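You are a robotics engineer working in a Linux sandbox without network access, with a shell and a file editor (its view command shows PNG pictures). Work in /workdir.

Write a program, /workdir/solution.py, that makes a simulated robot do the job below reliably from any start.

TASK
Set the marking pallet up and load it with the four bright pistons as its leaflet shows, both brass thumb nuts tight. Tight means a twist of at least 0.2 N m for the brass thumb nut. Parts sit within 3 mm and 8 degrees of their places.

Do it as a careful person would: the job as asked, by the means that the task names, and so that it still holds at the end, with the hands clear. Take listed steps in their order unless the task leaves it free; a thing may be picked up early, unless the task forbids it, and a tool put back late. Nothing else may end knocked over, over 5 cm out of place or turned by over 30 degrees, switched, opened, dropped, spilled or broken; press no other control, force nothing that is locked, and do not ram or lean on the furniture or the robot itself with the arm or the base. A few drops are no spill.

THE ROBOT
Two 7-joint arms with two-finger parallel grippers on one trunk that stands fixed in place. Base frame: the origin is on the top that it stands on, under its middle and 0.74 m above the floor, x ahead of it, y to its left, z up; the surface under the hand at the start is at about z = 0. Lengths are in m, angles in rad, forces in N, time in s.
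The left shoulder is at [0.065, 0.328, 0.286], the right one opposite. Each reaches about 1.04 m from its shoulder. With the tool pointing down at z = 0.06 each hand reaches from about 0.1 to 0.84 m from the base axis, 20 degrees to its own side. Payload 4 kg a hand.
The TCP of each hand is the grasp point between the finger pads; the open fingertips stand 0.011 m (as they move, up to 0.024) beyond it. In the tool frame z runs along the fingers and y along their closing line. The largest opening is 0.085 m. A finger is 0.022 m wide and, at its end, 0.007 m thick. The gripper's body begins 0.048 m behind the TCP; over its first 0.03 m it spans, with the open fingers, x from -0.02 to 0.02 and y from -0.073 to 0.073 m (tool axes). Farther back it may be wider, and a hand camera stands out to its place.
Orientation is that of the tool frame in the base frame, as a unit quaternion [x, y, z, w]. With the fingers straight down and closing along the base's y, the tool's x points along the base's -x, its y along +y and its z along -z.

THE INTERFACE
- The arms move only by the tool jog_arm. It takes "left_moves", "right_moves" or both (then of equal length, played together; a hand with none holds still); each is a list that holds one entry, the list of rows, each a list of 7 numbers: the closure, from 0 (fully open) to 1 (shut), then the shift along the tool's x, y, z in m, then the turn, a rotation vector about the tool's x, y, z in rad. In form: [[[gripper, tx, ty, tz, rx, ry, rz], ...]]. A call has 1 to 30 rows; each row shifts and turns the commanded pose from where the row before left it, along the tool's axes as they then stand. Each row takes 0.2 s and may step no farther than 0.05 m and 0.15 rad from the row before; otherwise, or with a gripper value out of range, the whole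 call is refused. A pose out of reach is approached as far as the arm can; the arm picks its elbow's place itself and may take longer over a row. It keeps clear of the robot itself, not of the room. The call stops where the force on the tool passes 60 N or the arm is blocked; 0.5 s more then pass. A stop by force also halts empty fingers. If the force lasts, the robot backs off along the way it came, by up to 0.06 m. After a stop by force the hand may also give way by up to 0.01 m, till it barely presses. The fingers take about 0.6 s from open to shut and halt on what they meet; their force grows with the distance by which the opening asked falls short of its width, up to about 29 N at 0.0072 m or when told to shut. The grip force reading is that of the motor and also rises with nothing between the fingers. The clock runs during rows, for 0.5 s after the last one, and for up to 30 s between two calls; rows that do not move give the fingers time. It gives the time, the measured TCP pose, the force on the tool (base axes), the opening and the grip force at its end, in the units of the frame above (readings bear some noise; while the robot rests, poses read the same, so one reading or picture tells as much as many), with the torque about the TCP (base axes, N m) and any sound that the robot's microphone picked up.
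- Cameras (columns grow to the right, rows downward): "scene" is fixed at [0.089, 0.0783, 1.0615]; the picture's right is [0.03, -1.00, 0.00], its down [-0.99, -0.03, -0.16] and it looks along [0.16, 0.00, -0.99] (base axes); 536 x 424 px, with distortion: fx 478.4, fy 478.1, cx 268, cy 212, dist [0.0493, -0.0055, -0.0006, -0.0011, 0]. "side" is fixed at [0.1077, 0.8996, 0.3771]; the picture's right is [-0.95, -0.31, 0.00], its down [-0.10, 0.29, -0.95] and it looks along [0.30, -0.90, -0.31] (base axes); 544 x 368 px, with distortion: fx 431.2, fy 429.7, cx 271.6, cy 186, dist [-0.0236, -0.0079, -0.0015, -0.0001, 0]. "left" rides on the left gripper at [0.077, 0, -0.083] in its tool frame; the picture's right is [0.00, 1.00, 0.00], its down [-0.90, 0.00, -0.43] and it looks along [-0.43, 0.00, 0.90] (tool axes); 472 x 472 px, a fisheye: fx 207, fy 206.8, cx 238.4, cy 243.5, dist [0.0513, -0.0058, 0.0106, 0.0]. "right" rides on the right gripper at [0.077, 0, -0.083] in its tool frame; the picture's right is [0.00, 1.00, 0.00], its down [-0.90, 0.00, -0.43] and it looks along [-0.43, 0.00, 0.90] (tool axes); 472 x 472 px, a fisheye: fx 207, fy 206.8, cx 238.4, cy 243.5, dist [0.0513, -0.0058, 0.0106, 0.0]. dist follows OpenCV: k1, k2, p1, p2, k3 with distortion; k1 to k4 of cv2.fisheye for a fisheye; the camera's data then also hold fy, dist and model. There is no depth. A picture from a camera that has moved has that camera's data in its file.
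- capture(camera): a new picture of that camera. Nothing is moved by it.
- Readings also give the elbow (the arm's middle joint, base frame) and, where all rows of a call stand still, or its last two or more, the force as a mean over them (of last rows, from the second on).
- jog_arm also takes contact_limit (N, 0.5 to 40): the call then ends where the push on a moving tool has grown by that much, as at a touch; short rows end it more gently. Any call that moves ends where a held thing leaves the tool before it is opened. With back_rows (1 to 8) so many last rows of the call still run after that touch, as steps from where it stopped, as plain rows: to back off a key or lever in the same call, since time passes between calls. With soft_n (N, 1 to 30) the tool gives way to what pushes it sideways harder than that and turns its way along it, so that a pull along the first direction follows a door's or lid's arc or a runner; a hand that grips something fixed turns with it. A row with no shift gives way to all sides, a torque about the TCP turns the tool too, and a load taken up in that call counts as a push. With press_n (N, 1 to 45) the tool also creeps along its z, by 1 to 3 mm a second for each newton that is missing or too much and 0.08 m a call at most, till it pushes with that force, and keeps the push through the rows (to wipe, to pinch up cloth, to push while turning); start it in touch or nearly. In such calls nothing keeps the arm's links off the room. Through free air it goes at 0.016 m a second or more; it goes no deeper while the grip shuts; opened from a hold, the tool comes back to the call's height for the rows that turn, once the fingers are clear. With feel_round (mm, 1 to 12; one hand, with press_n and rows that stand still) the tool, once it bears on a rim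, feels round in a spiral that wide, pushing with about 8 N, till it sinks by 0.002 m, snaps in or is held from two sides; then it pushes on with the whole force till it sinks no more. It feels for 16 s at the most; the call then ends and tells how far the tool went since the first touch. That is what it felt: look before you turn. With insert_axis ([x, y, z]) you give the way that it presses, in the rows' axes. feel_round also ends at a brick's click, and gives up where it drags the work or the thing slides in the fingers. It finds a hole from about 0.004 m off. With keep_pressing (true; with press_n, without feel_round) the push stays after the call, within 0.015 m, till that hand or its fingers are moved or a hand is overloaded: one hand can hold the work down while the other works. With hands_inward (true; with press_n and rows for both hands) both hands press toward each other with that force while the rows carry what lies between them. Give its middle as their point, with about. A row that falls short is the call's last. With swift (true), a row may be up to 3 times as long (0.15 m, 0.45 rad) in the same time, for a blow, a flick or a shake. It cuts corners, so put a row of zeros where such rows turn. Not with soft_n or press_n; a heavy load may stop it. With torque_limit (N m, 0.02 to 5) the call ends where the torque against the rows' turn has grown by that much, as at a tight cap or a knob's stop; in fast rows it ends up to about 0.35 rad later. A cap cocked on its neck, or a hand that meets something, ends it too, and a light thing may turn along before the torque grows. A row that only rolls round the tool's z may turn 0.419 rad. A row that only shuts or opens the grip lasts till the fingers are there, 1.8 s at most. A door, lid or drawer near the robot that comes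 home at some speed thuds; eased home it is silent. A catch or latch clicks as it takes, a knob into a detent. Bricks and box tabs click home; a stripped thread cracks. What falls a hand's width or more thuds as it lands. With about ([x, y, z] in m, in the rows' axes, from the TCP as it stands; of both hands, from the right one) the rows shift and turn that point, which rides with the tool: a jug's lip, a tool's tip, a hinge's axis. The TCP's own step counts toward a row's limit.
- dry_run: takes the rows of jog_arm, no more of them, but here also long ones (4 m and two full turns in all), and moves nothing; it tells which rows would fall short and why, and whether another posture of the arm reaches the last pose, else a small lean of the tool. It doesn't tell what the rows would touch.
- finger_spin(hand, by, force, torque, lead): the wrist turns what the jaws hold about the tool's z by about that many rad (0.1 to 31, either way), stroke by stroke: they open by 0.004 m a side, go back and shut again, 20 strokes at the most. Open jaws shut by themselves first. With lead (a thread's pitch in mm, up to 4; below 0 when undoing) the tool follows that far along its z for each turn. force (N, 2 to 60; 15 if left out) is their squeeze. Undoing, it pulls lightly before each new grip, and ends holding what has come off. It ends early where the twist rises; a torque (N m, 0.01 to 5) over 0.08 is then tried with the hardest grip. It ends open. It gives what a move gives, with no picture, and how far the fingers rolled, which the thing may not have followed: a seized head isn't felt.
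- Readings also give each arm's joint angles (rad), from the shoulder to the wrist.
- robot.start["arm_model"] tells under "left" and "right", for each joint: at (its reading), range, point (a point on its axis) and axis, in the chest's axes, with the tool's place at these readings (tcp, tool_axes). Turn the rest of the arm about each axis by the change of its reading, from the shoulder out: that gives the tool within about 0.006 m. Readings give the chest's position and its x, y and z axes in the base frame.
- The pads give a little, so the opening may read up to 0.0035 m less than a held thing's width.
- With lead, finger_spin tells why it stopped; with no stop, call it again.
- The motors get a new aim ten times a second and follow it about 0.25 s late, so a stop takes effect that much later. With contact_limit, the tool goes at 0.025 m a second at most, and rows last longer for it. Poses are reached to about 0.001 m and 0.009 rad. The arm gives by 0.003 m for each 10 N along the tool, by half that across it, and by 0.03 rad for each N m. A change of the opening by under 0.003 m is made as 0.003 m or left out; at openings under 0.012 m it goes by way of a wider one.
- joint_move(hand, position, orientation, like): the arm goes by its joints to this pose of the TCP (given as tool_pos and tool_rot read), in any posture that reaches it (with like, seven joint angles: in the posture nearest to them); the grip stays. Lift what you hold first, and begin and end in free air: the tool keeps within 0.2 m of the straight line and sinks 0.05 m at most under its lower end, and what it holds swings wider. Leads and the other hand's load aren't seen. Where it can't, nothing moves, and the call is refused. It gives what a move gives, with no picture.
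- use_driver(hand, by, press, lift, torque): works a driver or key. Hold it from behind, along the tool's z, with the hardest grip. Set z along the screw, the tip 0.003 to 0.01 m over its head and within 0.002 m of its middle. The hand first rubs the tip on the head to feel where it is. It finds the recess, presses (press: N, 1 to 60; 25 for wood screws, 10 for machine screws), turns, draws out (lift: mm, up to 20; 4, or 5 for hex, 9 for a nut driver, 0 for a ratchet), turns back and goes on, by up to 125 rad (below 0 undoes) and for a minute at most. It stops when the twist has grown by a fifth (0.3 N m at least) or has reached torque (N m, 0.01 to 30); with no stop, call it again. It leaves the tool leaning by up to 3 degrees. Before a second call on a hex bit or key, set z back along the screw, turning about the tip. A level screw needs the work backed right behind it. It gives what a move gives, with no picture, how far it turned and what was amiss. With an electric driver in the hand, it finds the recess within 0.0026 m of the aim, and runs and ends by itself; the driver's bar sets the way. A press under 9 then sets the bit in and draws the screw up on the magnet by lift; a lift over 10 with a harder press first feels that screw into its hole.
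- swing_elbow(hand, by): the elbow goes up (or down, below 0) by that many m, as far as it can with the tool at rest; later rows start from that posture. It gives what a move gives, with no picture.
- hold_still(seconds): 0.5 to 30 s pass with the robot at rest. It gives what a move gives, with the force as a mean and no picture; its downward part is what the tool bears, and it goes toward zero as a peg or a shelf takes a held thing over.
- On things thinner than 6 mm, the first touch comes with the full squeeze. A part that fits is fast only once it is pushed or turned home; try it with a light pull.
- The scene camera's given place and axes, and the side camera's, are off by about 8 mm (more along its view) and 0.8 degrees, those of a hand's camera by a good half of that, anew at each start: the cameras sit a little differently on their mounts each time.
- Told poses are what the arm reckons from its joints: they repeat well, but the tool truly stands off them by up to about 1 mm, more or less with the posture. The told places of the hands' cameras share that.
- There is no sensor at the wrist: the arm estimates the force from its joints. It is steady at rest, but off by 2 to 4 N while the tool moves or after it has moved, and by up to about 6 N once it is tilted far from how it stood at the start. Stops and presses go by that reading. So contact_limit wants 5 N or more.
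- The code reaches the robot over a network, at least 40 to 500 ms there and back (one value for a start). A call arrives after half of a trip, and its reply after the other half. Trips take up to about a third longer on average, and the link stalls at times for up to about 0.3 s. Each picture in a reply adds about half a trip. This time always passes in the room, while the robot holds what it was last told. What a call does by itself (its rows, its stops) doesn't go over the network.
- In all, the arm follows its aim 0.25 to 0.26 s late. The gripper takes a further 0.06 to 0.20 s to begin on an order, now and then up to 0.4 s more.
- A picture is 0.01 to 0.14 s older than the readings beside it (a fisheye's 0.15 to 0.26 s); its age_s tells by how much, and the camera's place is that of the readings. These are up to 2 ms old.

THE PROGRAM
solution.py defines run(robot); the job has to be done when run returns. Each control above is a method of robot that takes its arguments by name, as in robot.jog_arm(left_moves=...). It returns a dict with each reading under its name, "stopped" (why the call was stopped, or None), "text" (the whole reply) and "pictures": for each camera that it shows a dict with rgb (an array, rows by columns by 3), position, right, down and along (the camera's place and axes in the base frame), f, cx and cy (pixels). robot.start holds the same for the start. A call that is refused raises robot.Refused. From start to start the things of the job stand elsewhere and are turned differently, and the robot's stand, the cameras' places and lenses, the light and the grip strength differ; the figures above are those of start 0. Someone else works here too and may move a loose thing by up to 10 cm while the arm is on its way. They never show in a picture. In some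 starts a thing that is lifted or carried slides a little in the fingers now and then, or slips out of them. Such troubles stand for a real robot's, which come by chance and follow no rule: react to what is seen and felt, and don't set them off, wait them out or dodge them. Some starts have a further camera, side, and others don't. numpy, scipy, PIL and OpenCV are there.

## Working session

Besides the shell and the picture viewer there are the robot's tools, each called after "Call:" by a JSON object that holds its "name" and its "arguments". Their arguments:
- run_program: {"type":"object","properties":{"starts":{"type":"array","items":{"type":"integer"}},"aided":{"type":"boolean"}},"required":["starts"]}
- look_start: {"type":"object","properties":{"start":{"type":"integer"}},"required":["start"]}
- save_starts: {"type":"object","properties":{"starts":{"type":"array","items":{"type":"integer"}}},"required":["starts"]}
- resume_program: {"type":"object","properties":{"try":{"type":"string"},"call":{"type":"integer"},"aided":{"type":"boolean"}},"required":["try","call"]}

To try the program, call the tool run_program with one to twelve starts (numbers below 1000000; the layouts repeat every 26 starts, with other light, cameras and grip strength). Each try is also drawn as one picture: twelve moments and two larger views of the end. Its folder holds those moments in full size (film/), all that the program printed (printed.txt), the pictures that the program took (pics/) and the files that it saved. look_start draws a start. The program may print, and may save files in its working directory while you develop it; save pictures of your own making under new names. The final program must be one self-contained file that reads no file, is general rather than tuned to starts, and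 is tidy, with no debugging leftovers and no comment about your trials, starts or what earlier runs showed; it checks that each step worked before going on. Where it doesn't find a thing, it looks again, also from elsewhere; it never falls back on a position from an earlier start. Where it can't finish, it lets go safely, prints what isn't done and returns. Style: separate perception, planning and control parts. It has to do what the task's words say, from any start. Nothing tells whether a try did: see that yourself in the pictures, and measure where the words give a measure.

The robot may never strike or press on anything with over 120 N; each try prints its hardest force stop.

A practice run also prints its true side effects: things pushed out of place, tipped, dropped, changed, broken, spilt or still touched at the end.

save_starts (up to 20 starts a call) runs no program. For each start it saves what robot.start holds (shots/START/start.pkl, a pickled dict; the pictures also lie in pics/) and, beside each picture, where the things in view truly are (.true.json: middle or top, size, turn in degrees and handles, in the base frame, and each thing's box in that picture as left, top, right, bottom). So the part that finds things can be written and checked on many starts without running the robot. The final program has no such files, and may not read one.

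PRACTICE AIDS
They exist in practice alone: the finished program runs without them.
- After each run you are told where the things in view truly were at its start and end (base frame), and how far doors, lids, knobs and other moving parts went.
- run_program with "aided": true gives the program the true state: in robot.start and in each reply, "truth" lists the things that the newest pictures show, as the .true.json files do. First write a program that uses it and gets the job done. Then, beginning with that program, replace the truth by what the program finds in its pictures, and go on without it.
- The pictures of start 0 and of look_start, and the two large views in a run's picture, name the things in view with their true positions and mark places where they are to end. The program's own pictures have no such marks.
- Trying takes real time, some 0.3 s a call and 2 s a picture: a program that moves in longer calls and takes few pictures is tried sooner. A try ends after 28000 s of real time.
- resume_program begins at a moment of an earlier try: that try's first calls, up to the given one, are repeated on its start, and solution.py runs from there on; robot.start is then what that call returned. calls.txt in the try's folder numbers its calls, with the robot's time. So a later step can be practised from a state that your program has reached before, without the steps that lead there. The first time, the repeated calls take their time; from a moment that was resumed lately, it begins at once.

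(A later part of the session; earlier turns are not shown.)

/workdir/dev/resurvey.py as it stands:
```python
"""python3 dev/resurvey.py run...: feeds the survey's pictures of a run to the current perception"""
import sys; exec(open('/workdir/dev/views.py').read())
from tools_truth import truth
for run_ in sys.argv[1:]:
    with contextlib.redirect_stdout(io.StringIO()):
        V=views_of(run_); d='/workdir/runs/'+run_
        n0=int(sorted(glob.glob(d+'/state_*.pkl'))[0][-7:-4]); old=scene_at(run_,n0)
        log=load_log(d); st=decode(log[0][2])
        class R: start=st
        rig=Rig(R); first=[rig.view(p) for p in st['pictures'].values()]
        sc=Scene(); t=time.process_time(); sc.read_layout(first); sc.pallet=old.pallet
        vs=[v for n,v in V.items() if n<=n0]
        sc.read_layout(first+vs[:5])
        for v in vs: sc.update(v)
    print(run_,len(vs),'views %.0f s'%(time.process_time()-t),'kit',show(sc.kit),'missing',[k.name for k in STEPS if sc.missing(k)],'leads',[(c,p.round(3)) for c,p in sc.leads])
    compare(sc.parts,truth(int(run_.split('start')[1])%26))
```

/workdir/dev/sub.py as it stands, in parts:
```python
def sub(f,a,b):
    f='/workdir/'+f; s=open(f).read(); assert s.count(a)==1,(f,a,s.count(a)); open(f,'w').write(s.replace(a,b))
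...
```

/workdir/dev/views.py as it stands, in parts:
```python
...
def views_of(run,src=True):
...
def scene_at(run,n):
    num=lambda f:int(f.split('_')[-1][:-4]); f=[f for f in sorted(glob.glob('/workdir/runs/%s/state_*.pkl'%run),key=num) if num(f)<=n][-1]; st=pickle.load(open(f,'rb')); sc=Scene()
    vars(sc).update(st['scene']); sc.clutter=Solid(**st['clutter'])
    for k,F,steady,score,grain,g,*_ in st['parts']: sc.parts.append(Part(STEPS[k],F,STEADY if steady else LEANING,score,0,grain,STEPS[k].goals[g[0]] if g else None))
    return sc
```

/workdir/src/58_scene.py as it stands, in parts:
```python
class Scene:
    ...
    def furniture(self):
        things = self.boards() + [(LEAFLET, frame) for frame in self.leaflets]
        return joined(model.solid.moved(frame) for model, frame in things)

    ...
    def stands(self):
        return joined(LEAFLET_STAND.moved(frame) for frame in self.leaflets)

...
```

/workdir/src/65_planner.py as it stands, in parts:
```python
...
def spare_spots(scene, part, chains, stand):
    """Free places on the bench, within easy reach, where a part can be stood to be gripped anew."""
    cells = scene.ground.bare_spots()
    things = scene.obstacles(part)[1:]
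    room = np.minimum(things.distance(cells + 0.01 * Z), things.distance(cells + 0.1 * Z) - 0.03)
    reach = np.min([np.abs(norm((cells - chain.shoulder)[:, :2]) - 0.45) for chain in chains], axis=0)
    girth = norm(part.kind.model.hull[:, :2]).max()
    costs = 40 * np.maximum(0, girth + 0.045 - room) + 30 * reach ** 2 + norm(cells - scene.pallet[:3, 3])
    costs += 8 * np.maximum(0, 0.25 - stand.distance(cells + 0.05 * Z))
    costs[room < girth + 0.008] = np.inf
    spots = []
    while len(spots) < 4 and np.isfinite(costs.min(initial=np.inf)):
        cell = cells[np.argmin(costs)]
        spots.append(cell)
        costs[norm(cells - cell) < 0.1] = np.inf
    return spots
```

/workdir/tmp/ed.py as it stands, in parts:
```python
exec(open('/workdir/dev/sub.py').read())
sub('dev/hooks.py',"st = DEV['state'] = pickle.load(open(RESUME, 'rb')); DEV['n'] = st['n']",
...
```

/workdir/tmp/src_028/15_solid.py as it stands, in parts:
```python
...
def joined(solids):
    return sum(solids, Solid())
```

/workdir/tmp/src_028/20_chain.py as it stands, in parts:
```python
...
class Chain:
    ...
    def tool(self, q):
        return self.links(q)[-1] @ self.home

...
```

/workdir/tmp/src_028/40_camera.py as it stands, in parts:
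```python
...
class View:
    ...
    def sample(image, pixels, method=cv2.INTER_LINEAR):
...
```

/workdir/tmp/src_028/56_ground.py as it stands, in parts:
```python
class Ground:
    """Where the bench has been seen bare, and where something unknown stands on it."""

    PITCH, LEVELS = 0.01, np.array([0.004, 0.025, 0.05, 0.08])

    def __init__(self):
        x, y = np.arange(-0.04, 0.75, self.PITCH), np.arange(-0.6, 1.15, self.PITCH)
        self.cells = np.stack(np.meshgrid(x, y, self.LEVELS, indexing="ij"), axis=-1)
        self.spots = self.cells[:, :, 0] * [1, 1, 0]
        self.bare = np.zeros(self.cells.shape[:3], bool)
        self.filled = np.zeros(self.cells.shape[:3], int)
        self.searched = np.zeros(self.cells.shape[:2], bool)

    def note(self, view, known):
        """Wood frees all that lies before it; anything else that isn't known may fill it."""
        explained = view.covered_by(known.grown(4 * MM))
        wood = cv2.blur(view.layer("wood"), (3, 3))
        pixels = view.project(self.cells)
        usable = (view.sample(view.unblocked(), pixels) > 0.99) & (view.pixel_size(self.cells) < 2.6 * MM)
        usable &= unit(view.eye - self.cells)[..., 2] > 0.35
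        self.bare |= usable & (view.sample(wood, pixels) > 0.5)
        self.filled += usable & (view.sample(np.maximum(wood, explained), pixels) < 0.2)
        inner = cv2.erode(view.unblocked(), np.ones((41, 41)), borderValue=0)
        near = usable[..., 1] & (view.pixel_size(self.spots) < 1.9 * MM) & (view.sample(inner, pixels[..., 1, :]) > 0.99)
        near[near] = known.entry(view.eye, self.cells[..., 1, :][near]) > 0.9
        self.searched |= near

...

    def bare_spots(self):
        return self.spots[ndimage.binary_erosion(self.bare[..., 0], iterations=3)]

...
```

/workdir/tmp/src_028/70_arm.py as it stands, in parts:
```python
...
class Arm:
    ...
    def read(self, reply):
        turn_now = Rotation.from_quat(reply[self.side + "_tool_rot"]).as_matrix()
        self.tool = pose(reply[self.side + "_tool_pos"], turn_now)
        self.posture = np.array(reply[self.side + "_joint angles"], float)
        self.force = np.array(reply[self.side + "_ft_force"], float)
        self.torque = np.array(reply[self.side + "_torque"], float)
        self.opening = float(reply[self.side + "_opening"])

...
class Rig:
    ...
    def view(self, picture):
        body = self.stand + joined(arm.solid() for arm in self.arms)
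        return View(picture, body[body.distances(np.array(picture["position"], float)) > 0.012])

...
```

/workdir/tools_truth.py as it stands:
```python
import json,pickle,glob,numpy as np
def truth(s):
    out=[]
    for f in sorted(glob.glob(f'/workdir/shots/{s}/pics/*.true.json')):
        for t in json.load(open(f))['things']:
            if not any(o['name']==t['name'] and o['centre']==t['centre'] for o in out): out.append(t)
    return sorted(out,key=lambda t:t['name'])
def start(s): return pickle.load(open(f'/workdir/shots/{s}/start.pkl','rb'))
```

```bash
cd /workdir; export OMP_NUM_THREADS=1 OPENBLAS_NUM_THREADS=1; (timeout 550 python3 dev/resurvey.py 022_start19 022_start13 023_start2 023_start5 028_start34 > tmp/rs1.txt 2>&1 &) ; timeout 550 python3 dev/resurvey.py 022_start4 022_start6 023_start18 023_start25 028_start36 > tmp/rs2.txt 2>&1; sleep 15; cat tmp/rs1.txt tmp/rs2.txt | cut -c1-220
```

```text
022_start19 9 views 22 s kit (363.2 599.0 20.0) yaw 90.0 tilt 0.0 missing [] leads [('blue', array([0.127, 0.646, 0.02 ]))]
   blue spigot    (325.4 562.9 20.0) yaw -0.0 tilt 0.0 sc 0.91 gr 1.44 S err [ 0.3 -0.3 -0. ] yaw -0.0 tilt 0.0
   blue spigot    (95.3 673.2 10.2) yaw 43.5 tilt 1.8 sc 0.94 gr 0.85 L err [-0.2  0.2 -0.2] yaw -0.5 tilt 1.8
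   index pin      (180.8 399.2 16.0) yaw -0.1 tilt 0.0 sc 0.99 gr 1.26 S err [-0.2  1.2 -0.1] yaw 0.0 tilt 0.0
   index pin      (198.7 586.8 6.7) yaw -87.5 tilt 85.6 sc 0.90 gr 0.92 L err [ 0.8 -0.2 -0.3] yaw 0.0 tilt -4.4
   index pin      (385.1 720.2 20.0) yaw -0.2 tilt 0.0 sc 1.03 gr 1.37 S err [0.1 0.2 3.9] yaw 0.0 tilt 0.0
   index pin      (625.6 609.2 16.0) yaw -0.0 tilt 0.0 sc 0.84 gr 1.44 S err [-0.4  0.2 -0.1] yaw 0.0 tilt 0.0
   key            (459.8 544.1 20.0) yaw 89.1 tilt 0.0 sc 0.95 gr 1.16 S 
   mask plate     (448.3 115.5 0.0) yaw 93.1 tilt 0.0 sc 1.02 gr 1.64 S err [ 0.3  0.5 -0.5] yaw 0.1 tilt 0.0
   narrow piston  (158.4 250.5 -0.0) yaw -85.8 tilt 0.0 sc 1.05 gr 0.95 S err [ 0.4  0.5 -0.5] yaw 3.2 tilt 0.0 BORE 2.95
   narrow piston  (102.9 157.3 0.0) yaw 12.4 tilt 0.0 sc 1.11 gr 0.79 S err [-0.1  0.3 -0.5] yaw -0.6 tilt 0.0 BORE 0.82
   red spigot     (200.6 486.0 10.8) yaw -170.1 tilt 12.1 sc 0.89 gr 1.38 L err [0.8 0.9 0. ] yaw -0.1 tilt 0.1
   red spigot     (325.2 660.7 20.0) yaw -0.3 tilt 0.0 sc 0.99 gr 1.23 S err [ 0.1  0.5 -0.5] yaw -0.3 tilt 0.0
   spacer sleeve  (438.0 623.1 20.0) yaw -1.2 tilt 0.0 sc 1.02 gr 1.11 S err [-0.   1.1  0.3] yaw 0.0 tilt 0.0
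   spacer sleeve  (438.2 670.5 20.0) yaw 0.1 tilt 0.0 sc 1.04 gr 1.16 S err [0.2 0.5 0.3] yaw 0.0 tilt 0.0
   thumb nut      (485.7 614.6 20.0) yaw -1.1 tilt 0.0 sc 0.99 gr 1.18 S 
   thumb nut      (486.3 670.5 20.0) yaw -0.2 tilt 0.0 sc 0.91 gr 1.23 S 
   wide piston    (182.2 334.3 -0.0) yaw -28.0 tilt 0.0 sc 0.97 gr 1.07 S err [ 0.2  0.3 -0. ] yaw 0.0 tilt 0.0 BORE 0.00
   wide piston    (257.8 190.5 -0.0) yaw 27.9 tilt 0.0 sc 0.94 gr 1.08 S err [-0.2  0.5 -0. ] yaw 8.9 tilt 0.0 BORE 0.02
022_start13 7 views 16 s kit (312.8 848.6 20.0) yaw 90.1 tilt 0.0 missing [] leads []
   blue spigot    (274.6 813.8 20.0) yaw 0.1 tilt 0.0 sc 0.94 gr 1.40 S err [-0.3  0.7 -0. ] yaw 0.1 tilt 0.0
   blue spigot    (219.5 977.9 11.9) yaw 38.5 tilt 26.9 sc 0.83 gr 1.67 L err [0.2 0.1 0.2] yaw 3.5 tilt 0.9
   index pin      (142.1 561.0 16.0) yaw 0.7 tilt 0.0 sc 1.01 gr 1.23 S err [ 0.1  1.  -0.1] yaw 0.0 tilt 0.0
   index pin      (61.5 603.1 16.0) yaw 0.2 tilt 0.0 sc 1.00 gr 1.31 S err [-0.5  0.1 -0.1] yaw 0.0 tilt 0.0
   index pin      (446.2 583.4 16.0) yaw -0.5 tilt 0.0 sc 1.05 gr 1.25 S err [ 0.2  0.4 -0.1] yaw 0.0 tilt 0.0
   index pin      (55.7 878.2 16.0) yaw -0.5 tilt 0.0 sc 1.03 gr 1.56 S err [-0.3  0.2 -0.1] yaw 0.0 tilt 0.0
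   key            (409.9 794.2 20.0) yaw 89.4 tilt 0.0 sc 0.91 gr 1.18 S 
   mask plate     (407.9 373.4 -0.0) yaw 90.0 tilt 0.0 sc 0.94 gr 2.16 S err [ 0.9  1.4 -0.5] yaw 0.0 tilt 0.0
   narrow piston  (264.8 441.9 -0.0) yaw -0.4 tilt 0.0 sc 0.96 gr 1.05 S err [ 0.8  0.9 -0.5] yaw -82.4 tilt 0.0 BORE 0.00
   narrow piston  (60.3 424.9 0.0) yaw 0.6 tilt 0.0 sc 0.95 gr 1.33 S err [-0.7 -0.1 -0.5] yaw -47.4 tilt 0.0 BORE 0.00
   red spigot     (116.1 841.3 10.3) yaw -16.8 tilt 11.3 sc 0.96 gr 1.41 L err [-0.4 -0.  -0.2] yaw 1.2 tilt -0.7
   red spigot     (204.9 813.5 20.0) yaw 0.3 tilt 0.0 sc 1.04 gr 1.25 S err [-0.1  0.3 -0.5] yaw 0.3 tilt 0.0
   spacer sleeve  (387.8 873.1 20.0) yaw -0.0 tilt 0.0 sc 1.05 gr 1.13 S err [-0.2  1.1  0.3] yaw 0.0 tilt 0.0
   spacer sleeve  (387.7 921.1 20.0) yaw 0.1 tilt 0.0 sc 0.95 gr 1.18 S err [-0.3  1.1  0.3] yaw 0.0 tilt 0.0
   thumb nut      (435.6 865.0 20.0) yaw -0.4 tilt 0.0 sc 0.99 gr 1.20 S 
   thumb nut      (435.3 920.6 20.0) yaw -0.2 tilt 0.0 sc 0.88 gr 1.25 S 
   wide piston    (80.6 521.2 -0.0) yaw 85.9 tilt 0.0 sc 1.07 gr 1.28 S err [ 0.6  0.2 -0. ] yaw 1.9 tilt 0.0 BORE 1.73
   wide piston    (224.6 301.5 -0.0) yaw 18.0 tilt 0.0 sc 0.92 gr 1.38 S err [ 0.6 -0.5 -0. ] yaw -0.0 tilt 0.0 BORE 1.14
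023_start2 12 views 27 s kit (313.9 748.0 20.0) yaw 90.0 tilt 0.0 missing [] leads []
   blue spigot    (275.4 712.7 20.0) yaw 0.0 tilt 0.0 sc 0.96 gr 1.23 S err [ 0.4 -0.5 -0. ] yaw 0.0 tilt 0.0
   blue spigot    (205.8 809.5 20.3) yaw 0.2 tilt 1.0 sc 0.95 gr 1.22 L err [ 0.7 -0.6  0.4] yaw 0.2 tilt 1.0
   index pin      (132.3 749.5 16.0) yaw 0.3 tilt 0.0 sc 1.08 gr 0.81 S err [ 0.3 -0.5 -0.1] yaw 0.0 tilt 0.0
   index pin      (452.3 471.2 16.0) yaw 1.0 tilt 0.0 sc 1.10 gr 1.15 S err [ 0.3 -0.8 -0.1] yaw 0.0 tilt 0.0
   index pin      (184.4 895.4 20.0) yaw 0.1 tilt 0.0 sc 0.99 gr 1.43 S err [ 1.4 -1.6  3.9] yaw 0.0 tilt 0.0
   index pin      (15.7 714.4 16.0) yaw -0.4 tilt 0.0 sc 0.90 gr 0.72 S err [-0.3 -0.6 -0.1] yaw 0.0 tilt 0.0
   key            (410.1 692.8 20.0) yaw 89.5 tilt 0.0 sc 0.99 gr 1.16 S 
   mask plate     (403.6 259.1 0.0) yaw 91.9 tilt 0.0 sc 1.02 gr 1.54 S err [ 0.6  0.1 -0.5] yaw -0.1 tilt 0.0
   narrow piston  (215.1 329.3 -0.0) yaw -0.0 tilt 0.0 sc 0.96 gr 1.10 S err [ 0.1 -0.7 -0.5] yaw -56.0 tilt 0.0 BORE 0.00
   narrow piston  (59.7 210.6 -0.0) yaw -0.5 tilt 0.0 sc 0.93 gr 1.42 S err [ 0.7 -0.4 -0.5] yaw -57.5 tilt 0.0 BORE 0.00
   red spigot     (96.3 654.3 10.8) yaw 112.4 tilt 11.7 sc 0.94 gr 1.46 L err [ 0.1 -0.5  0.1] yaw -0.6 tilt -0.3
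   red spigot     (366.7 876.7 10.4) yaw 95.3 tilt 8.9 sc 0.89 gr 1.42 L err [ 0.3 -1.   0.5] yaw -2.7 tilt -3.1
   spacer sleeve  (388.2 772.0 20.0) yaw -0.4 tilt 0.0 sc 1.04 gr 1.12 S err [ 0.2 -0.   0.3] yaw 0.0 tilt 0.0
   spacer sleeve  (388.3 819.7 20.0) yaw 0.1 tilt 0.0 sc 1.01 gr 1.17 S err [ 0.3 -0.3  0.3] yaw 0.0 tilt 0.0
   thumb nut      (436.0 763.7 20.0) yaw -0.5 tilt 0.0 sc 0.97 gr 1.18 S 
   thumb nut      (435.6 819.4 20.0) yaw -0.4 tilt 0.0 sc 0.93 gr 1.24 S 
   wide piston    (33.7 439.4 -0.0) yaw -81.9 tilt 0.0 sc 1.03 gr 1.27 S err [-0.3 -0.6  0. ] yaw 1.1 tilt 0.0 BORE 2.18
   wide piston    (254.9 203.6 -0.0) yaw 57.9 tilt 0.0 sc 0.89 gr 1.43 S err [-0.1 -1.4 -0. ] yaw -2.1 tilt 0.0 BORE 0.16
023_start5 15 views 37 s kit (313.2 448.4 20.0) yaw 90.0 tilt 0.0 missing [] leads []
   blue spigot    (157.7 490.8 15.9) yaw -113.6 tilt 18.9 sc 0.89 gr 0.99 L err [ 0.9  0.6 -0.1] yaw -0.6 tilt -0.1
   blue spigot    (581.8 478.5 10.4) yaw 39.5 tilt 0.3 sc 0.93 gr 0.83 L err [0.5 0.2 0.4] yaw -0.5 tilt 0.3
   index pin      (137.0 362.4 16.0) yaw -1.3 tilt 0.0 sc 1.03 gr 0.93 S err [-0.   0.4 -0.1] yaw 0.0 tilt 0.0
   index pin      (189.2 576.8 20.0) yaw 0.5 tilt 0.0 sc 0.98 gr 1.39 S err [0.2 0.8 3.9] yaw 0.0 tilt 0.0
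   index pin      (285.2 577.3 20.0) yaw -0.5 tilt 0.0 sc 0.94 gr 0.86 S err [0.2 0.3 3.9] yaw 0.0 tilt 0.0
   index pin      (494.5 510.1 16.0) yaw -1.1 tilt 0.0 sc 1.05 gr 0.90 S err [ 0.5  0.1 -0.1] yaw 0.0 tilt 0.0
   key            (410.2 393.5 20.0) yaw 87.8 tilt 0.0 sc 0.88 gr 1.38 S 
   mask plate     (370.2 -64.6 0.0) yaw 97.2 tilt 0.0 sc 0.96 gr 0.87 S err [ 0.2  1.4 -0.5] yaw 0.2 tilt 0.0
   narrow piston  (191.2 -76.2 -0.0) yaw -63.0 tilt 0.0 sc 1.06 gr 1.37 S err [ 0.2  0.8 -0.5] yaw 2.0 tilt 0.0 BORE 1.28
   narrow piston  (37.7 -103.2 0.0) yaw -0.5 tilt 0.0 sc 0.84 gr 1.37 S err [ 0.7  1.8 -0.5] yaw -40.5 tilt 0.0 BORE 0.00
   red spigot     (205.6 413.6 20.0) yaw 0.0 tilt 0.0 sc 0.99 gr 0.83 S err [ 0.6  0.3 -0.5] yaw 0.0 tilt 0.0
   red spigot     (363.7 576.9 10.7) yaw -90.4 tilt 11.3 sc 0.90 gr 0.83 L err [0.7 0.7 0.2] yaw 0.6 tilt -0.7
   spacer sleeve  (388.4 472.6 20.0) yaw -1.2 tilt 0.0 sc 1.07 gr 0.87 S err [0.4 0.6 0.3] yaw 0.0 tilt 0.0
   spacer sleeve  (388.5 520.4 20.0) yaw 0.2 tilt 0.0 sc 1.07 gr 0.76 S err [0.5 0.4 0.3] yaw 0.0 tilt 0.0
   thumb nut      (436.2 464.3 20.0) yaw 1.4 tilt 0.0 sc 1.03 gr 1.21 S 
   thumb nut      (436.3 520.3 20.0) yaw 0.7 tilt 0.0 sc 1.04 gr 0.89 S 
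   wide piston    (85.1 153.3 -0.0) yaw -22.0 tilt 0.0 sc 0.94 gr 1.18 S err [ 1.1  1.3 -0. ] yaw -5.0 tilt 0.0 BORE 0.17
   wide piston    (212.2 53.0 -0.0) yaw 43.7 tilt 0.0 sc 1.04 gr 0.80 S err [ 0.2  1.  -0. ] yaw 0.7 tilt 0.0 BORE 1.65
028_start34 8 views 15 s kit (363.6 598.9 20.0) yaw 90.0 tilt 0.0 missing [] leads []
   blue spigot    (325.8 563.2 20.9) yaw -0.3 tilt 0.4 sc 0.93 gr 1.33 L err [0.8 0.  0.8] yaw -0.3 tilt 0.4
   blue spigot    (224.0 707.2 13.3) yaw 83.0 tilt 32.5 sc 0.91 gr 1.44 L err [ 1.  -0.3 -0. ] yaw 2.0 tilt 2.5
   index pin      (197.0 408.9 16.0) yaw -0.4 tilt 0.0 sc 1.03 gr 1.25 S err [ 0.   0.9 -0.1] yaw 0.0 tilt 0.0
   index pin      (157.7 622.4 16.0) yaw 1.5 tilt 0.0 sc 1.13 gr 0.90 S err [ 0.7  0.4 -0.1] yaw 0.0 tilt 0.0
   index pin      (492.6 404.7 16.0) yaw -0.2 tilt 0.0 sc 1.06 gr 1.04 S err [ 0.6 -0.3 -0.1] yaw 0.0 tilt 0.0
   index pin      (627.6 630.6 16.0) yaw 0.1 tilt 0.0 sc 0.91 gr 1.48 S err [ 0.6 -0.4 -0.1] yaw 0.0 tilt 0.0
   key            (460.7 543.6 20.0) yaw 89.0 tilt 0.0 sc 0.97 gr 1.19 S 
   mask plate     (412.2 58.9 0.0) yaw 88.3 tilt 0.0 sc 0.94 gr 1.76 S err [-0.8  0.9 -0.5] yaw 0.3 tilt 0.0
   narrow piston  (199.3 144.0 -0.0) yaw -38.0 tilt 0.0 sc 0.99 gr 1.30 S err [ 0.3  1.  -0.5] yaw -1.0 tilt 0.0 BORE 1.26
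   narrow piston  (294.1 169.0 -0.0) yaw -0.0 tilt 0.0 sc 1.05 gr 1.20 S err [ 0.1  0.  -0.5] yaw -85.0 tilt 0.0 BORE -0.00
   red spigot     (81.6 559.8 10.9) yaw -111.8 tilt 11.5 sc 0.93 gr 0.79 L err [0.8 0.8 0.3] yaw 0.2 tilt -0.5
   red spigot     (362.2 725.0 11.0) yaw -75.2 tilt 12.3 sc 0.91 gr 1.46 L err [0.6 0.8 0.2] yaw 0.8 tilt 0.3
   spacer sleeve  (438.7 622.4 20.0) yaw -0.0 tilt 0.0 sc 1.13 gr 1.12 S err [0.7 0.4 0.3] yaw 0.0 tilt 0.0
   spacer sleeve  (438.9 670.1 20.0) yaw -0.1 tilt 0.0 sc 1.07 gr 1.16 S err [0.9 0.1 0.3] yaw 0.0 tilt 0.0
   thumb nut      (486.0 614.2 20.0) yaw -0.3 tilt 0.0 sc 0.99 gr 1.20 S 
   thumb nut      (487.2 670.0 20.0) yaw -0.2 tilt 0.0 sc 0.96 gr 1.24 S 
   wide piston    (155.7 348.2 -0.0) yaw -38.0 tilt 0.0 sc 0.90 gr 1.88 S err [ 0.7  0.2 -0. ] yaw -6.0 tilt 0.0 BORE 0.04
   wide piston    (108.0 230.2 0.0) yaw 0.0 tilt 0.0 sc 0.94 gr 1.29 S err [0.  0.2 0. ] yaw -12.0 tilt 0.0 BORE 0.00
022_start4 16 views 33 s kit (364.2 498.7 20.0) yaw 90.1 tilt 0.0 missing [] leads []
   blue spigot    (256.2 560.5 20.0) yaw -0.7 tilt 0.0 sc 1.03 gr 1.32 S err [ 1.1  0.3 -0. ] yaw -0.7 tilt 0.0
   blue spigot    (326.2 463.1 20.0) yaw -0.5 tilt 0.0 sc 0.87 gr 1.32 S err [ 1.  -0.1 -0. ] yaw -0.5 tilt 0.0
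   index pin      (524.5 468.3 7.8) yaw 88.1 tilt 70.0 sc 0.85 gr 0.82 S err [ 0.4  0.3 -0.3] yaw 0.0 tilt 0.0
   index pin      (177.1 520.2 16.0) yaw -0.5 tilt 0.0 sc 1.02 gr 1.41 S err [ 0.1  0.2 -0.1] yaw 0.0 tilt 0.0
   index pin      (349.8 622.7 20.0) yaw -0.4 tilt 0.0 sc 1.01 gr 1.48 S err [ 0.8 -0.3  3.9] yaw 0.0 tilt 0.0
   index pin      (291.2 642.8 16.0) yaw -0.0 tilt 0.0 sc 0.89 gr 1.68 S err [ 1.2  0.8 -0.1] yaw 0.0 tilt 0.0
   key            (461.5 443.3 20.0) yaw 89.6 tilt 0.0 sc 0.96 gr 0.77 S 
   mask plate     (429.6 -19.0 0.0) yaw 104.5 tilt 0.0 sc 1.10 gr 1.32 S err [ 1.6  0.  -0.5] yaw 0.5 tilt 0.0
   narrow piston  (133.6 212.3 -0.0) yaw -32.5 tilt 0.0 sc 1.08 gr 0.96 S err [ 1.6 -0.7 -0.5] yaw -0.5 tilt 0.0 BORE 3.79
   narrow piston  (159.7 27.3 0.0) yaw 82.0 tilt 0.0 sc 0.94 gr 1.05 S err [ 0.7 -0.7 -0.5] yaw 5.0 tilt 0.0 BORE 0.02
   red spigot     (143.4 435.9 10.5) yaw -164.5 tilt 11.9 sc 0.96 gr 1.02 L err [ 1.1  0.4 -0.2] yaw -0.5 tilt -0.1
   red spigot     (184.2 324.5 10.8) yaw -97.1 tilt 12.1 sc 0.95 gr 0.95 L err [1.2 0.4 0.1] yaw -0.1 tilt 0.1
   spacer sleeve  (439.3 570.4 20.0) yaw -0.1 tilt 0.0 sc 1.07 gr 1.21 S err [1.3 0.4 0.3] yaw 0.0 tilt 0.0
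   spacer sleeve  (438.5 522.4 20.0) yaw 1.2 tilt 0.0 sc 1.04 gr 0.84 S err [0.5 0.4 0.3] yaw 0.0 tilt 0.0
   thumb nut      (487.1 570.2 20.0) yaw 0.3 tilt 0.0 sc 1.00 gr 0.91 S 
   thumb nut      (486.9 514.2 20.0) yaw -0.2 tilt 0.0 sc 0.88 gr 0.79 S 
   wide piston    (248.8 103.1 -0.0) yaw -58.1 tilt 0.0 sc 0.96 gr 1.21 S err [ 0.8 -0.9 -0. ] yaw 1.9 tilt 0.0 BORE 0.19
   wide piston    (112.4 -72.4 -0.0) yaw 20.5 tilt 0.0 sc 0.90 gr 1.29 S err [ 1.4 -0.4 -0. ] yaw -2.5 tilt 0.0 BORE 0.26
022_start6 9 views 20 s kit (262.4 698.0 20.0) yaw 90.2 tilt 0.0 missing [] leads []
   blue spigot    (16.1 541.6 9.5) yaw 34.1 tilt 1.7 sc 0.86 gr 1.50 L err [-0.9 -1.5 -0.8] yaw -0.9 tilt 1.7
   blue spigot    (560.1 781.2 10.0) yaw -80.0 tilt 0.6 sc 0.84 gr 2.17 L err [ 1.1  1.  -0. ] yaw -0.0 tilt 0.6
   index pin      (85.6 719.3 16.0) yaw 0.1 tilt 0.0 sc 0.93 gr 1.34 S err [ 0.6 -0.7 -0.1] yaw 0.0 tilt 0.0
   index pin      (409.1 455.0 16.0) yaw 1.8 tilt 0.0 sc 1.06 gr 1.05 S err [ 1.1 -0.  -0.1] yaw 0.0 tilt 0.0
   index pin      (229.9 827.1 20.0) yaw -0.4 tilt 0.0 sc 0.90 gr 1.49 S err [-1.1 -0.9  3.9] yaw 0.0 tilt 0.0
   index pin      (438.1 756.0 16.0) yaw 0.6 tilt 0.0 sc 1.03 gr 1.29 S err [-0.9 -0.  -0.1] yaw 0.0 tilt 0.0
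   key            (360.8 643.2 20.0) yaw 89.6 tilt 0.0 sc 0.93 gr 1.18 S 
   mask plate     (358.5 221.3 0.0) yaw 90.1 tilt 0.0 sc 1.01 gr 1.66 S err [ 1.5 -0.7 -0.5] yaw 0.1 tilt 0.0
   narrow piston  (43.4 428.4 -0.0) yaw -61.9 tilt 0.0 sc 0.88 gr 1.19 S err [ 0.4 -1.6 -0.5] yaw 0.1 tilt 0.0 BORE 0.18
   narrow piston  (29.3 237.3 0.0) yaw 0.0 tilt 0.0 sc 0.81 gr 1.03 S err [ 0.3 -1.7 -0.5] yaw -62.0 tilt 0.0 BORE 0.00
   red spigot     (78.2 630.6 11.1) yaw 122.5 tilt 27.5 sc 0.84 gr 1.43 L err [-0.4  0.2  0.1] yaw 5.5 tilt -1.5
   red spigot     (6.2 762.6 10.8) yaw -103.9 tilt 11.6 sc 0.94 gr 1.22 L err [-0.3 -0.3  0.2] yaw 0.1 tilt -0.4
   spacer sleeve  (337.3 722.5 20.0) yaw -0.8 tilt 0.0 sc 0.97 gr 1.12 S err [-0.7  0.5  0.3] yaw 0.0 tilt 0.0
   spacer sleeve  (337.5 770.8 20.0) yaw -0.2 tilt 0.0 sc 1.05 gr 1.17 S err [-0.5  0.8  0.3] yaw 0.0 tilt 0.0
   thumb nut      (385.5 713.8 20.0) yaw -0.3 tilt 0.0 sc 0.98 gr 1.18 S 
   thumb nut      (385.3 769.9 20.0) yaw -0.4 tilt 0.0 sc 0.93 gr 1.23 S 
   wide piston    (161.4 269.1 -0.0) yaw 45.9 tilt 0.0 sc 1.05 gr 0.94 S err [ 0.4 -1.9 -0. ] yaw -6.1 tilt 0.0 BORE 0.30
   wide piston    (154.3 148.7 -0.0) yaw 30.0 tilt 0.0 sc 0.92 gr 1.54 S err [ 1.3 -2.3 -0. ] yaw 0.0 tilt 0.0 BORE 1.14
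023_start18 12 views 27 s kit (361.8 298.2 20.0) yaw 89.9 tilt 0.0 missing ['red spigot'] leads []
   blue spigot    (201.2 267.2 12.2) yaw 27.6 tilt 27.5 sc 0.91 gr 0.84 L err [-1.   0.5  0. ] yaw -3.4 tilt 0.5
   blue spigot    (323.8 263.0 20.0) yaw 0.0 tilt 0.0 sc 0.94 gr 0.89 S err [-1.2 -0.2 -0. ] yaw 0.0 tilt 0.0
   index pin      (490.1 99.9 16.0) yaw -0.6 tilt 0.0 sc 1.11 gr 0.92 S err [-1.9 -0.1 -0.1] yaw 0.0 tilt 0.0
   index pin      (478.6 62.3 16.0) yaw 1.3 tilt 0.0 sc 1.09 gr 0.92 S err [-1.4 -0.7 -0.1] yaw 0.0 tilt 0.0
   index pin      (403.9 419.7 20.0) yaw -1.0 tilt 0.0 sc 1.00 gr 1.38 S err [-1.1 -1.3  3.9] yaw 0.0 tilt 0.0
   index pin      (127.0 289.8 16.0) yaw 0.8 tilt 0.0 sc 1.01 gr 1.24 S err [-1.   0.8 -0.1] yaw 0.0 tilt 0.0
   key            (459.2 242.4 20.0) yaw 86.2 tilt 0.0 sc 0.88 gr 1.29 S 
   mask plate     (454.7 -177.8 0.0) yaw 89.8 tilt 0.0 sc 0.93 gr 2.20 S err [-2.3  0.2 -0.5] yaw -0.2 tilt 0.0
   narrow piston  (142.8 -47.3 -0.0) yaw -75.9 tilt 0.0 sc 1.08 gr 1.18 S err [-2.2  0.7 -0.5] yaw 2.1 tilt 0.0 BORE 1.49
   narrow piston  (486.8 -18.1 -0.0) yaw -8.5 tilt 0.0 sc 1.10 gr 0.90 S err [-2.2 -0.1 -0.5] yaw -0.5 tilt 0.0 BORE 2.45
   red spigot     (109.7 132.6 10.0) yaw 54.5 tilt 0.0 sc 0.77 gr 1.36 S err [-0.7  0.3  2.5] yaw 1.5 tilt -12.0
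   red spigot     (318.0 409.4 15.4) yaw -134.4 tilt 21.4 sc 0.88 gr 1.16 L err [-1.1  0.5  0.6] yaw 1.6 tilt 0.4
   spacer sleeve  (436.9 321.9 20.0) yaw -0.3 tilt 0.0 sc 1.12 gr 1.16 S err [-1.1 -0.1  0.3] yaw 0.0 tilt 0.0
   spacer sleeve  (436.9 370.0 20.0) yaw -0.0 tilt 0.0 sc 0.93 gr 1.21 S err [-1.1  0.   0.3] yaw 0.0 tilt 0.0
   thumb nut      (484.7 313.5 20.0) yaw -0.3 tilt 0.0 sc 1.05 gr 1.23 S 
   thumb nut      (484.8 369.4 20.0) yaw -0.3 tilt 0.0 sc 0.93 gr 1.27 S 
   wide piston    (267.5 -126.2 -0.0) yaw -32.2 tilt 0.0 sc 1.09 gr 1.29 S err [-1.5 -0.2  0. ] yaw -0.2 tilt 0.0 BORE 1.97
   wide piston    (34.4 -165.1 0.0) yaw 14.1 tilt 0.0 sc 1.00 gr 1.40 S err [-1.6  0.9  0. ] yaw -0.9 tilt 0.0 BORE 1.00
023_start25 9 views 17 s kit (314.1 648.6 20.0) yaw 90.1 tilt 0.0 missing [] leads []
   blue spigot    (214.1 481.1 10.0) yaw 104.5 tilt 0.0 sc 0.83 gr 1.47 S err [-1.1  1.2 -0. ] yaw -0.5 tilt 0.0
   blue spigot    (68.4 571.1 10.0) yaw 137.1 tilt 1.4 sc 0.82 gr 1.60 L err [-0.4  0.2 -0.2] yaw 1.1 tilt 1.4
   index pin      (384.3 496.6 16.0) yaw 0.9 tilt 0.0 sc 1.03 gr 1.18 S err [ 0.3  0.6 -0.1] yaw 0.0 tilt 0.0
   index pin      (537.8 767.5 16.0) yaw -0.3 tilt 0.0 sc 1.06 gr 0.89 S err [-1.2  0.5 -0.1] yaw 0.0 tilt 0.0
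   index pin      (432.6 775.5 16.0) yaw -0.3 tilt 0.0 sc 1.09 gr 0.97 S err [-0.4 -0.5 -0.1] yaw 0.0 tilt 0.0
   index pin      (305.3 765.2 6.9) yaw -176.9 tilt 90.0 sc 0.88 gr 0.84 S err [-0.7 -0.9 -0.1] yaw 0.0 tilt 0.0
   key            (409.8 593.6 20.0) yaw 88.5 tilt 0.0 sc 0.95 gr 1.19 S 
   mask plate     (414.9 87.3 0.0) yaw 167.1 tilt 0.0 sc 0.94 gr 1.52 S err [-0.1  0.3 -0.5] yaw 0.1 tilt 0.0
   narrow piston  (177.6 365.4 -0.0) yaw -82.2 tilt 0.0 sc 0.96 gr 1.19 S err [ 0.6 -0.6 -0.5] yaw -0.2 tilt 0.0 BORE 0.24
   narrow piston  (41.2 136.7 0.0) yaw -48.1 tilt 0.0 sc 0.84 gr 1.70 S err [ 2.2  0.7 -0.5] yaw -1.1 tilt 0.0 BORE 0.94
   red spigot     (524.8 687.7 11.1) yaw -86.9 tilt 10.2 sc 0.92 gr 0.82 L err [-0.1  0.9  0.8] yaw 1.1 tilt -1.8
   red spigot     (79.5 698.1 10.6) yaw -54.4 tilt 12.2 sc 0.89 gr 1.55 L err [ 0.4 -0.2 -0.1] yaw 0.6 tilt 0.2
   spacer sleeve  (389.0 718.7 20.0) yaw 0.3 tilt 0.0 sc 0.94 gr 0.80 S err [ 1.  -1.3  0.3] yaw 0.0 tilt 0.0
   spacer sleeve  (388.5 670.6 20.0) yaw -2.0 tilt 0.0 sc 0.94 gr 0.90 S err [ 0.5 -1.4  0.3] yaw 0.0 tilt 0.0
   thumb nut      (435.7 664.8 20.0) yaw -0.2 tilt 0.0 sc 0.73 gr 0.87 S 
   thumb nut      (435.9 720.2 20.0) yaw 1.4 tilt 0.0 sc 1.04 gr 0.88 S 
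   wide piston    (152.4 200.1 -0.0) yaw -67.8 tilt 0.0 sc 0.96 gr 1.24 S err [1.4 0.1 0. ] yaw 0.2 tilt 0.0 BORE 1.03
   wide piston    (240.2 141.8 -0.0) yaw -0.2 tilt 0.0 sc 0.87 gr 1.92 S err [ 1.2  0.8 -0. ] yaw -31.2 tilt 0.0 BORE 0.00
028_start36 11 views 26 s kit (363.1 597.4 20.0) yaw 89.8 tilt 0.0 missing [] leads []
   blue spigot    (140.5 422.2 10.1) yaw 64.9 tilt 1.4 sc 0.83 gr 1.33 L err [-0.3  0.1 -0.1] yaw -0.1 tilt 1.4
   blue spigot    (123.6 665.9 10.1) yaw -60.5 tilt 1.7 sc 0.93 gr 0.81 L err [ 0.9 -0.9  0.2] yaw -0.5 tilt 1.7
   index pin      (545.6 639.7 16.0) yaw 0.1 tilt 0.0 sc 1.07 gr 1.30 S err [-0.4 -1.3 -0.1] yaw 0.0 tilt 0.0
   index pin      (588.4 604.7 16.0) yaw -0.0 tilt 0.0 sc 0.98 gr 1.37 S err [-0.6 -1.3 -0.1] yaw 0.0 tilt 0.0
   index pin      (501.9 717.9 20.0) yaw 0.1 tilt 0.0 sc 1.02 gr 1.33 S err [-0.1 -2.1  3.9] yaw 0.0 tilt 0.0
   index pin      (614.6 713.1 16.0) yaw -0.2 tilt 0.0 sc 0.97 gr 1.21 S err [-0.4 -1.9 -0.1] yaw 0.0 tilt 0.0
   key            (459.7 542.3 20.0) yaw 89.5 tilt 0.0 sc 0.91 gr 1.16 S 
   mask plate     (432.4 77.2 0.0) yaw 76.7 tilt 0.0 sc 0.94 gr 1.69 S err [-1.6  0.2 -0.5] yaw -0.3 tilt 0.0
   narrow piston  (216.9 298.2 -0.0) yaw 82.3 tilt 0.0 sc 0.96 gr 1.07 S err [-0.1  0.2 -0.5] yaw -0.7 tilt 0.0 BORE 0.08
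   narrow piston  (271.1 135.2 -0.0) yaw 0.1 tilt 0.0 sc 0.84 gr 2.01 S err [-0.9 -0.8 -0.5] yaw -75.9 tilt 0.0 BORE 0.00
   red spigot     (325.2 659.4 20.0) yaw -0.3 tilt 0.0 sc 0.96 gr 1.24 S err [ 0.2 -0.8 -0.5] yaw -0.3 tilt 0.0
   red spigot     (346.0 730.8 10.7) yaw -92.1 tilt 12.0 sc 0.92 gr 1.49 L err [ 0.9 -0.8 -0. ] yaw 0.9 tilt 0.0
   spacer sleeve  (437.0 622.4 20.0) yaw -1.0 tilt 0.0 sc 0.98 gr 1.12 S err [-1.   0.4  0.3] yaw 0.0 tilt 0.0
   spacer sleeve  (438.4 669.0 20.0) yaw 0.4 tilt 0.0 sc 1.03 gr 1.16 S err [ 0.4 -1.   0.3] yaw 0.0 tilt 0.0
   thumb nut      (486.1 668.4 20.0) yaw 1.0 tilt 0.0 sc 0.91 gr 1.23 S 
   thumb nut      (485.7 612.8 20.0) yaw -0.8 tilt 0.0 sc 0.94 gr 1.19 S 
   wide piston    (148.8 183.0 -0.0) yaw -2.1 tilt 0.0 sc 0.90 gr 1.34 S err [-1.2  0.  -0. ] yaw -2.1 tilt 0.0 BORE 0.45
   wide piston    (205.3 29.2 -0.0) yaw -16.1 tilt 0.0 sc 0.93 gr 2.03 S err [-0.7  0.2 -0. ] yaw -1.1 tilt 0.0 BORE 2.32
```

```bash
cd /workdir; cat dev/sub.py; python3 - <<'E'
exec(open('dev/sub.py').read())
f='src/56_ground.py'
sub(f,'''    """Where the bench has been seen bare, and where something unknown stands on it."""''','''    """Where the bench has been seen bare, where it still was when last seen, and where something unknown stands."""''')
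sub(f,'''        self.searched = np.zeros(self.cells.shape[:2], bool)
''','''        self.vacant, self.searched = np.zeros((2,) + self.cells.shape[:2], bool)
''')
sub(f,'''        self.bare |= usable & (view.sample(wood, pixels) > 0.5)
        self.filled += usable & (view.sample(np.maximum(wood, explained), pixels) < 0.2)
''','''        wooden = usable & (view.sample(wood, pixels) > 0.5)
        strange = usable & (view.sample(np.maximum(wood, explained), pixels) < 0.2)
        self.bare |= wooden
        self.filled += strange
        self.vacant = (self.vacant | wooden[..., 0]) & ~strange[..., 0]
''')
sub(f,'''    def bare_spots(self):
        return self.spots[ndimage.binary_erosion(self.bare[..., 0], iterations=3)]''','''    def vacant_spots(self):
        return self.spots[ndimage.binary_erosion(self.vacant, iterations=3)]''')
sub('src/65_planner.py','scene.ground.bare_spots()','scene.ground.vacant_spots()')
E
cat > dev/vac.py <<'E'
"""python3 dev/vac.py run: picture of bare and vacant cells after all the views of a run"""
import sys; A=sys.argv[1:]; exec(open('/workdir/dev/views.py').read())
from PIL import Image
rows=[]
for run_ in A:
    with contextlib.redirect_stdout(io.StringIO()): V=views_of(run_)
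    G=Ground(); n0=int(sorted(glob.glob('/workdir/runs/'+run_+'/state_*.pkl'))[0][-7:-4]); ims=[]; ns=list(V)
    for i,(n,v) in enumerate(V.items()):
        if v.opening<.06 and v.tool[2,3]>.1: pass
        sc=scene_at(run_,max(n,n0)); G.note(v,sc.furniture()+sc.stands()+joined(p.solid for p in sc.parts))
        if i in (10,30,50,70,len(ns)-1):
            b,va=G.bare[...,0],G.vacant; e=lambda m:ndimage.binary_erosion(m,iterations=3)
            im=np.zeros(b.shape+(3,),np.uint8); im[b]=(255,0,0); im[va]=(120,120,120); im[e(va)]=(255,255,255); ims.append(im[::-1,::-1]); print(run_,n,e(b).sum(),e(va).sum())
    rows.append(np.vstack((ims+[ims[-1]]*5)[:5]))
Image.fromarray(np.hstack(rows)).resize((len(rows)*175*2,5*79*2),0).save('tmp/p.png')
E
python3 dev/vac.py 022_start19 023_start5 023_start25
```

```text
def sub(f,a,b):
    f='/workdir/'+f; s=open(f).read(); assert s.count(a)==1,(f,a,s.count(a)); open(f,'w').write(s.replace(a,b))
def cut(f,a,b,new):
    f='/workdir/'+f; s=open(f).read(); assert s.count(a)==1,(f,a,s.count(a)); i=s.index(a); j=s.index(b,i+1) if b else len(s); open(f,'w').write(s[:i]+new+s[j:])
022_start19 39 1662 1622
022_start19 119 1884 1651
022_start19 205 2157 1583
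022_start19 292 2277 1943
022_start19 518 2843 2412
023_start5 36 1267 1237
023_start5 124 1730 1551
023_start5 200 1901 1819
023_start5 286 1970 1607
023_start5 580 2824 2567
023_start25 37 1258 1251
023_start25 124 1807 1600
023_start25 213 2220 1896
023_start25 290 2652 2130
023_start25 534 3420 2854
```

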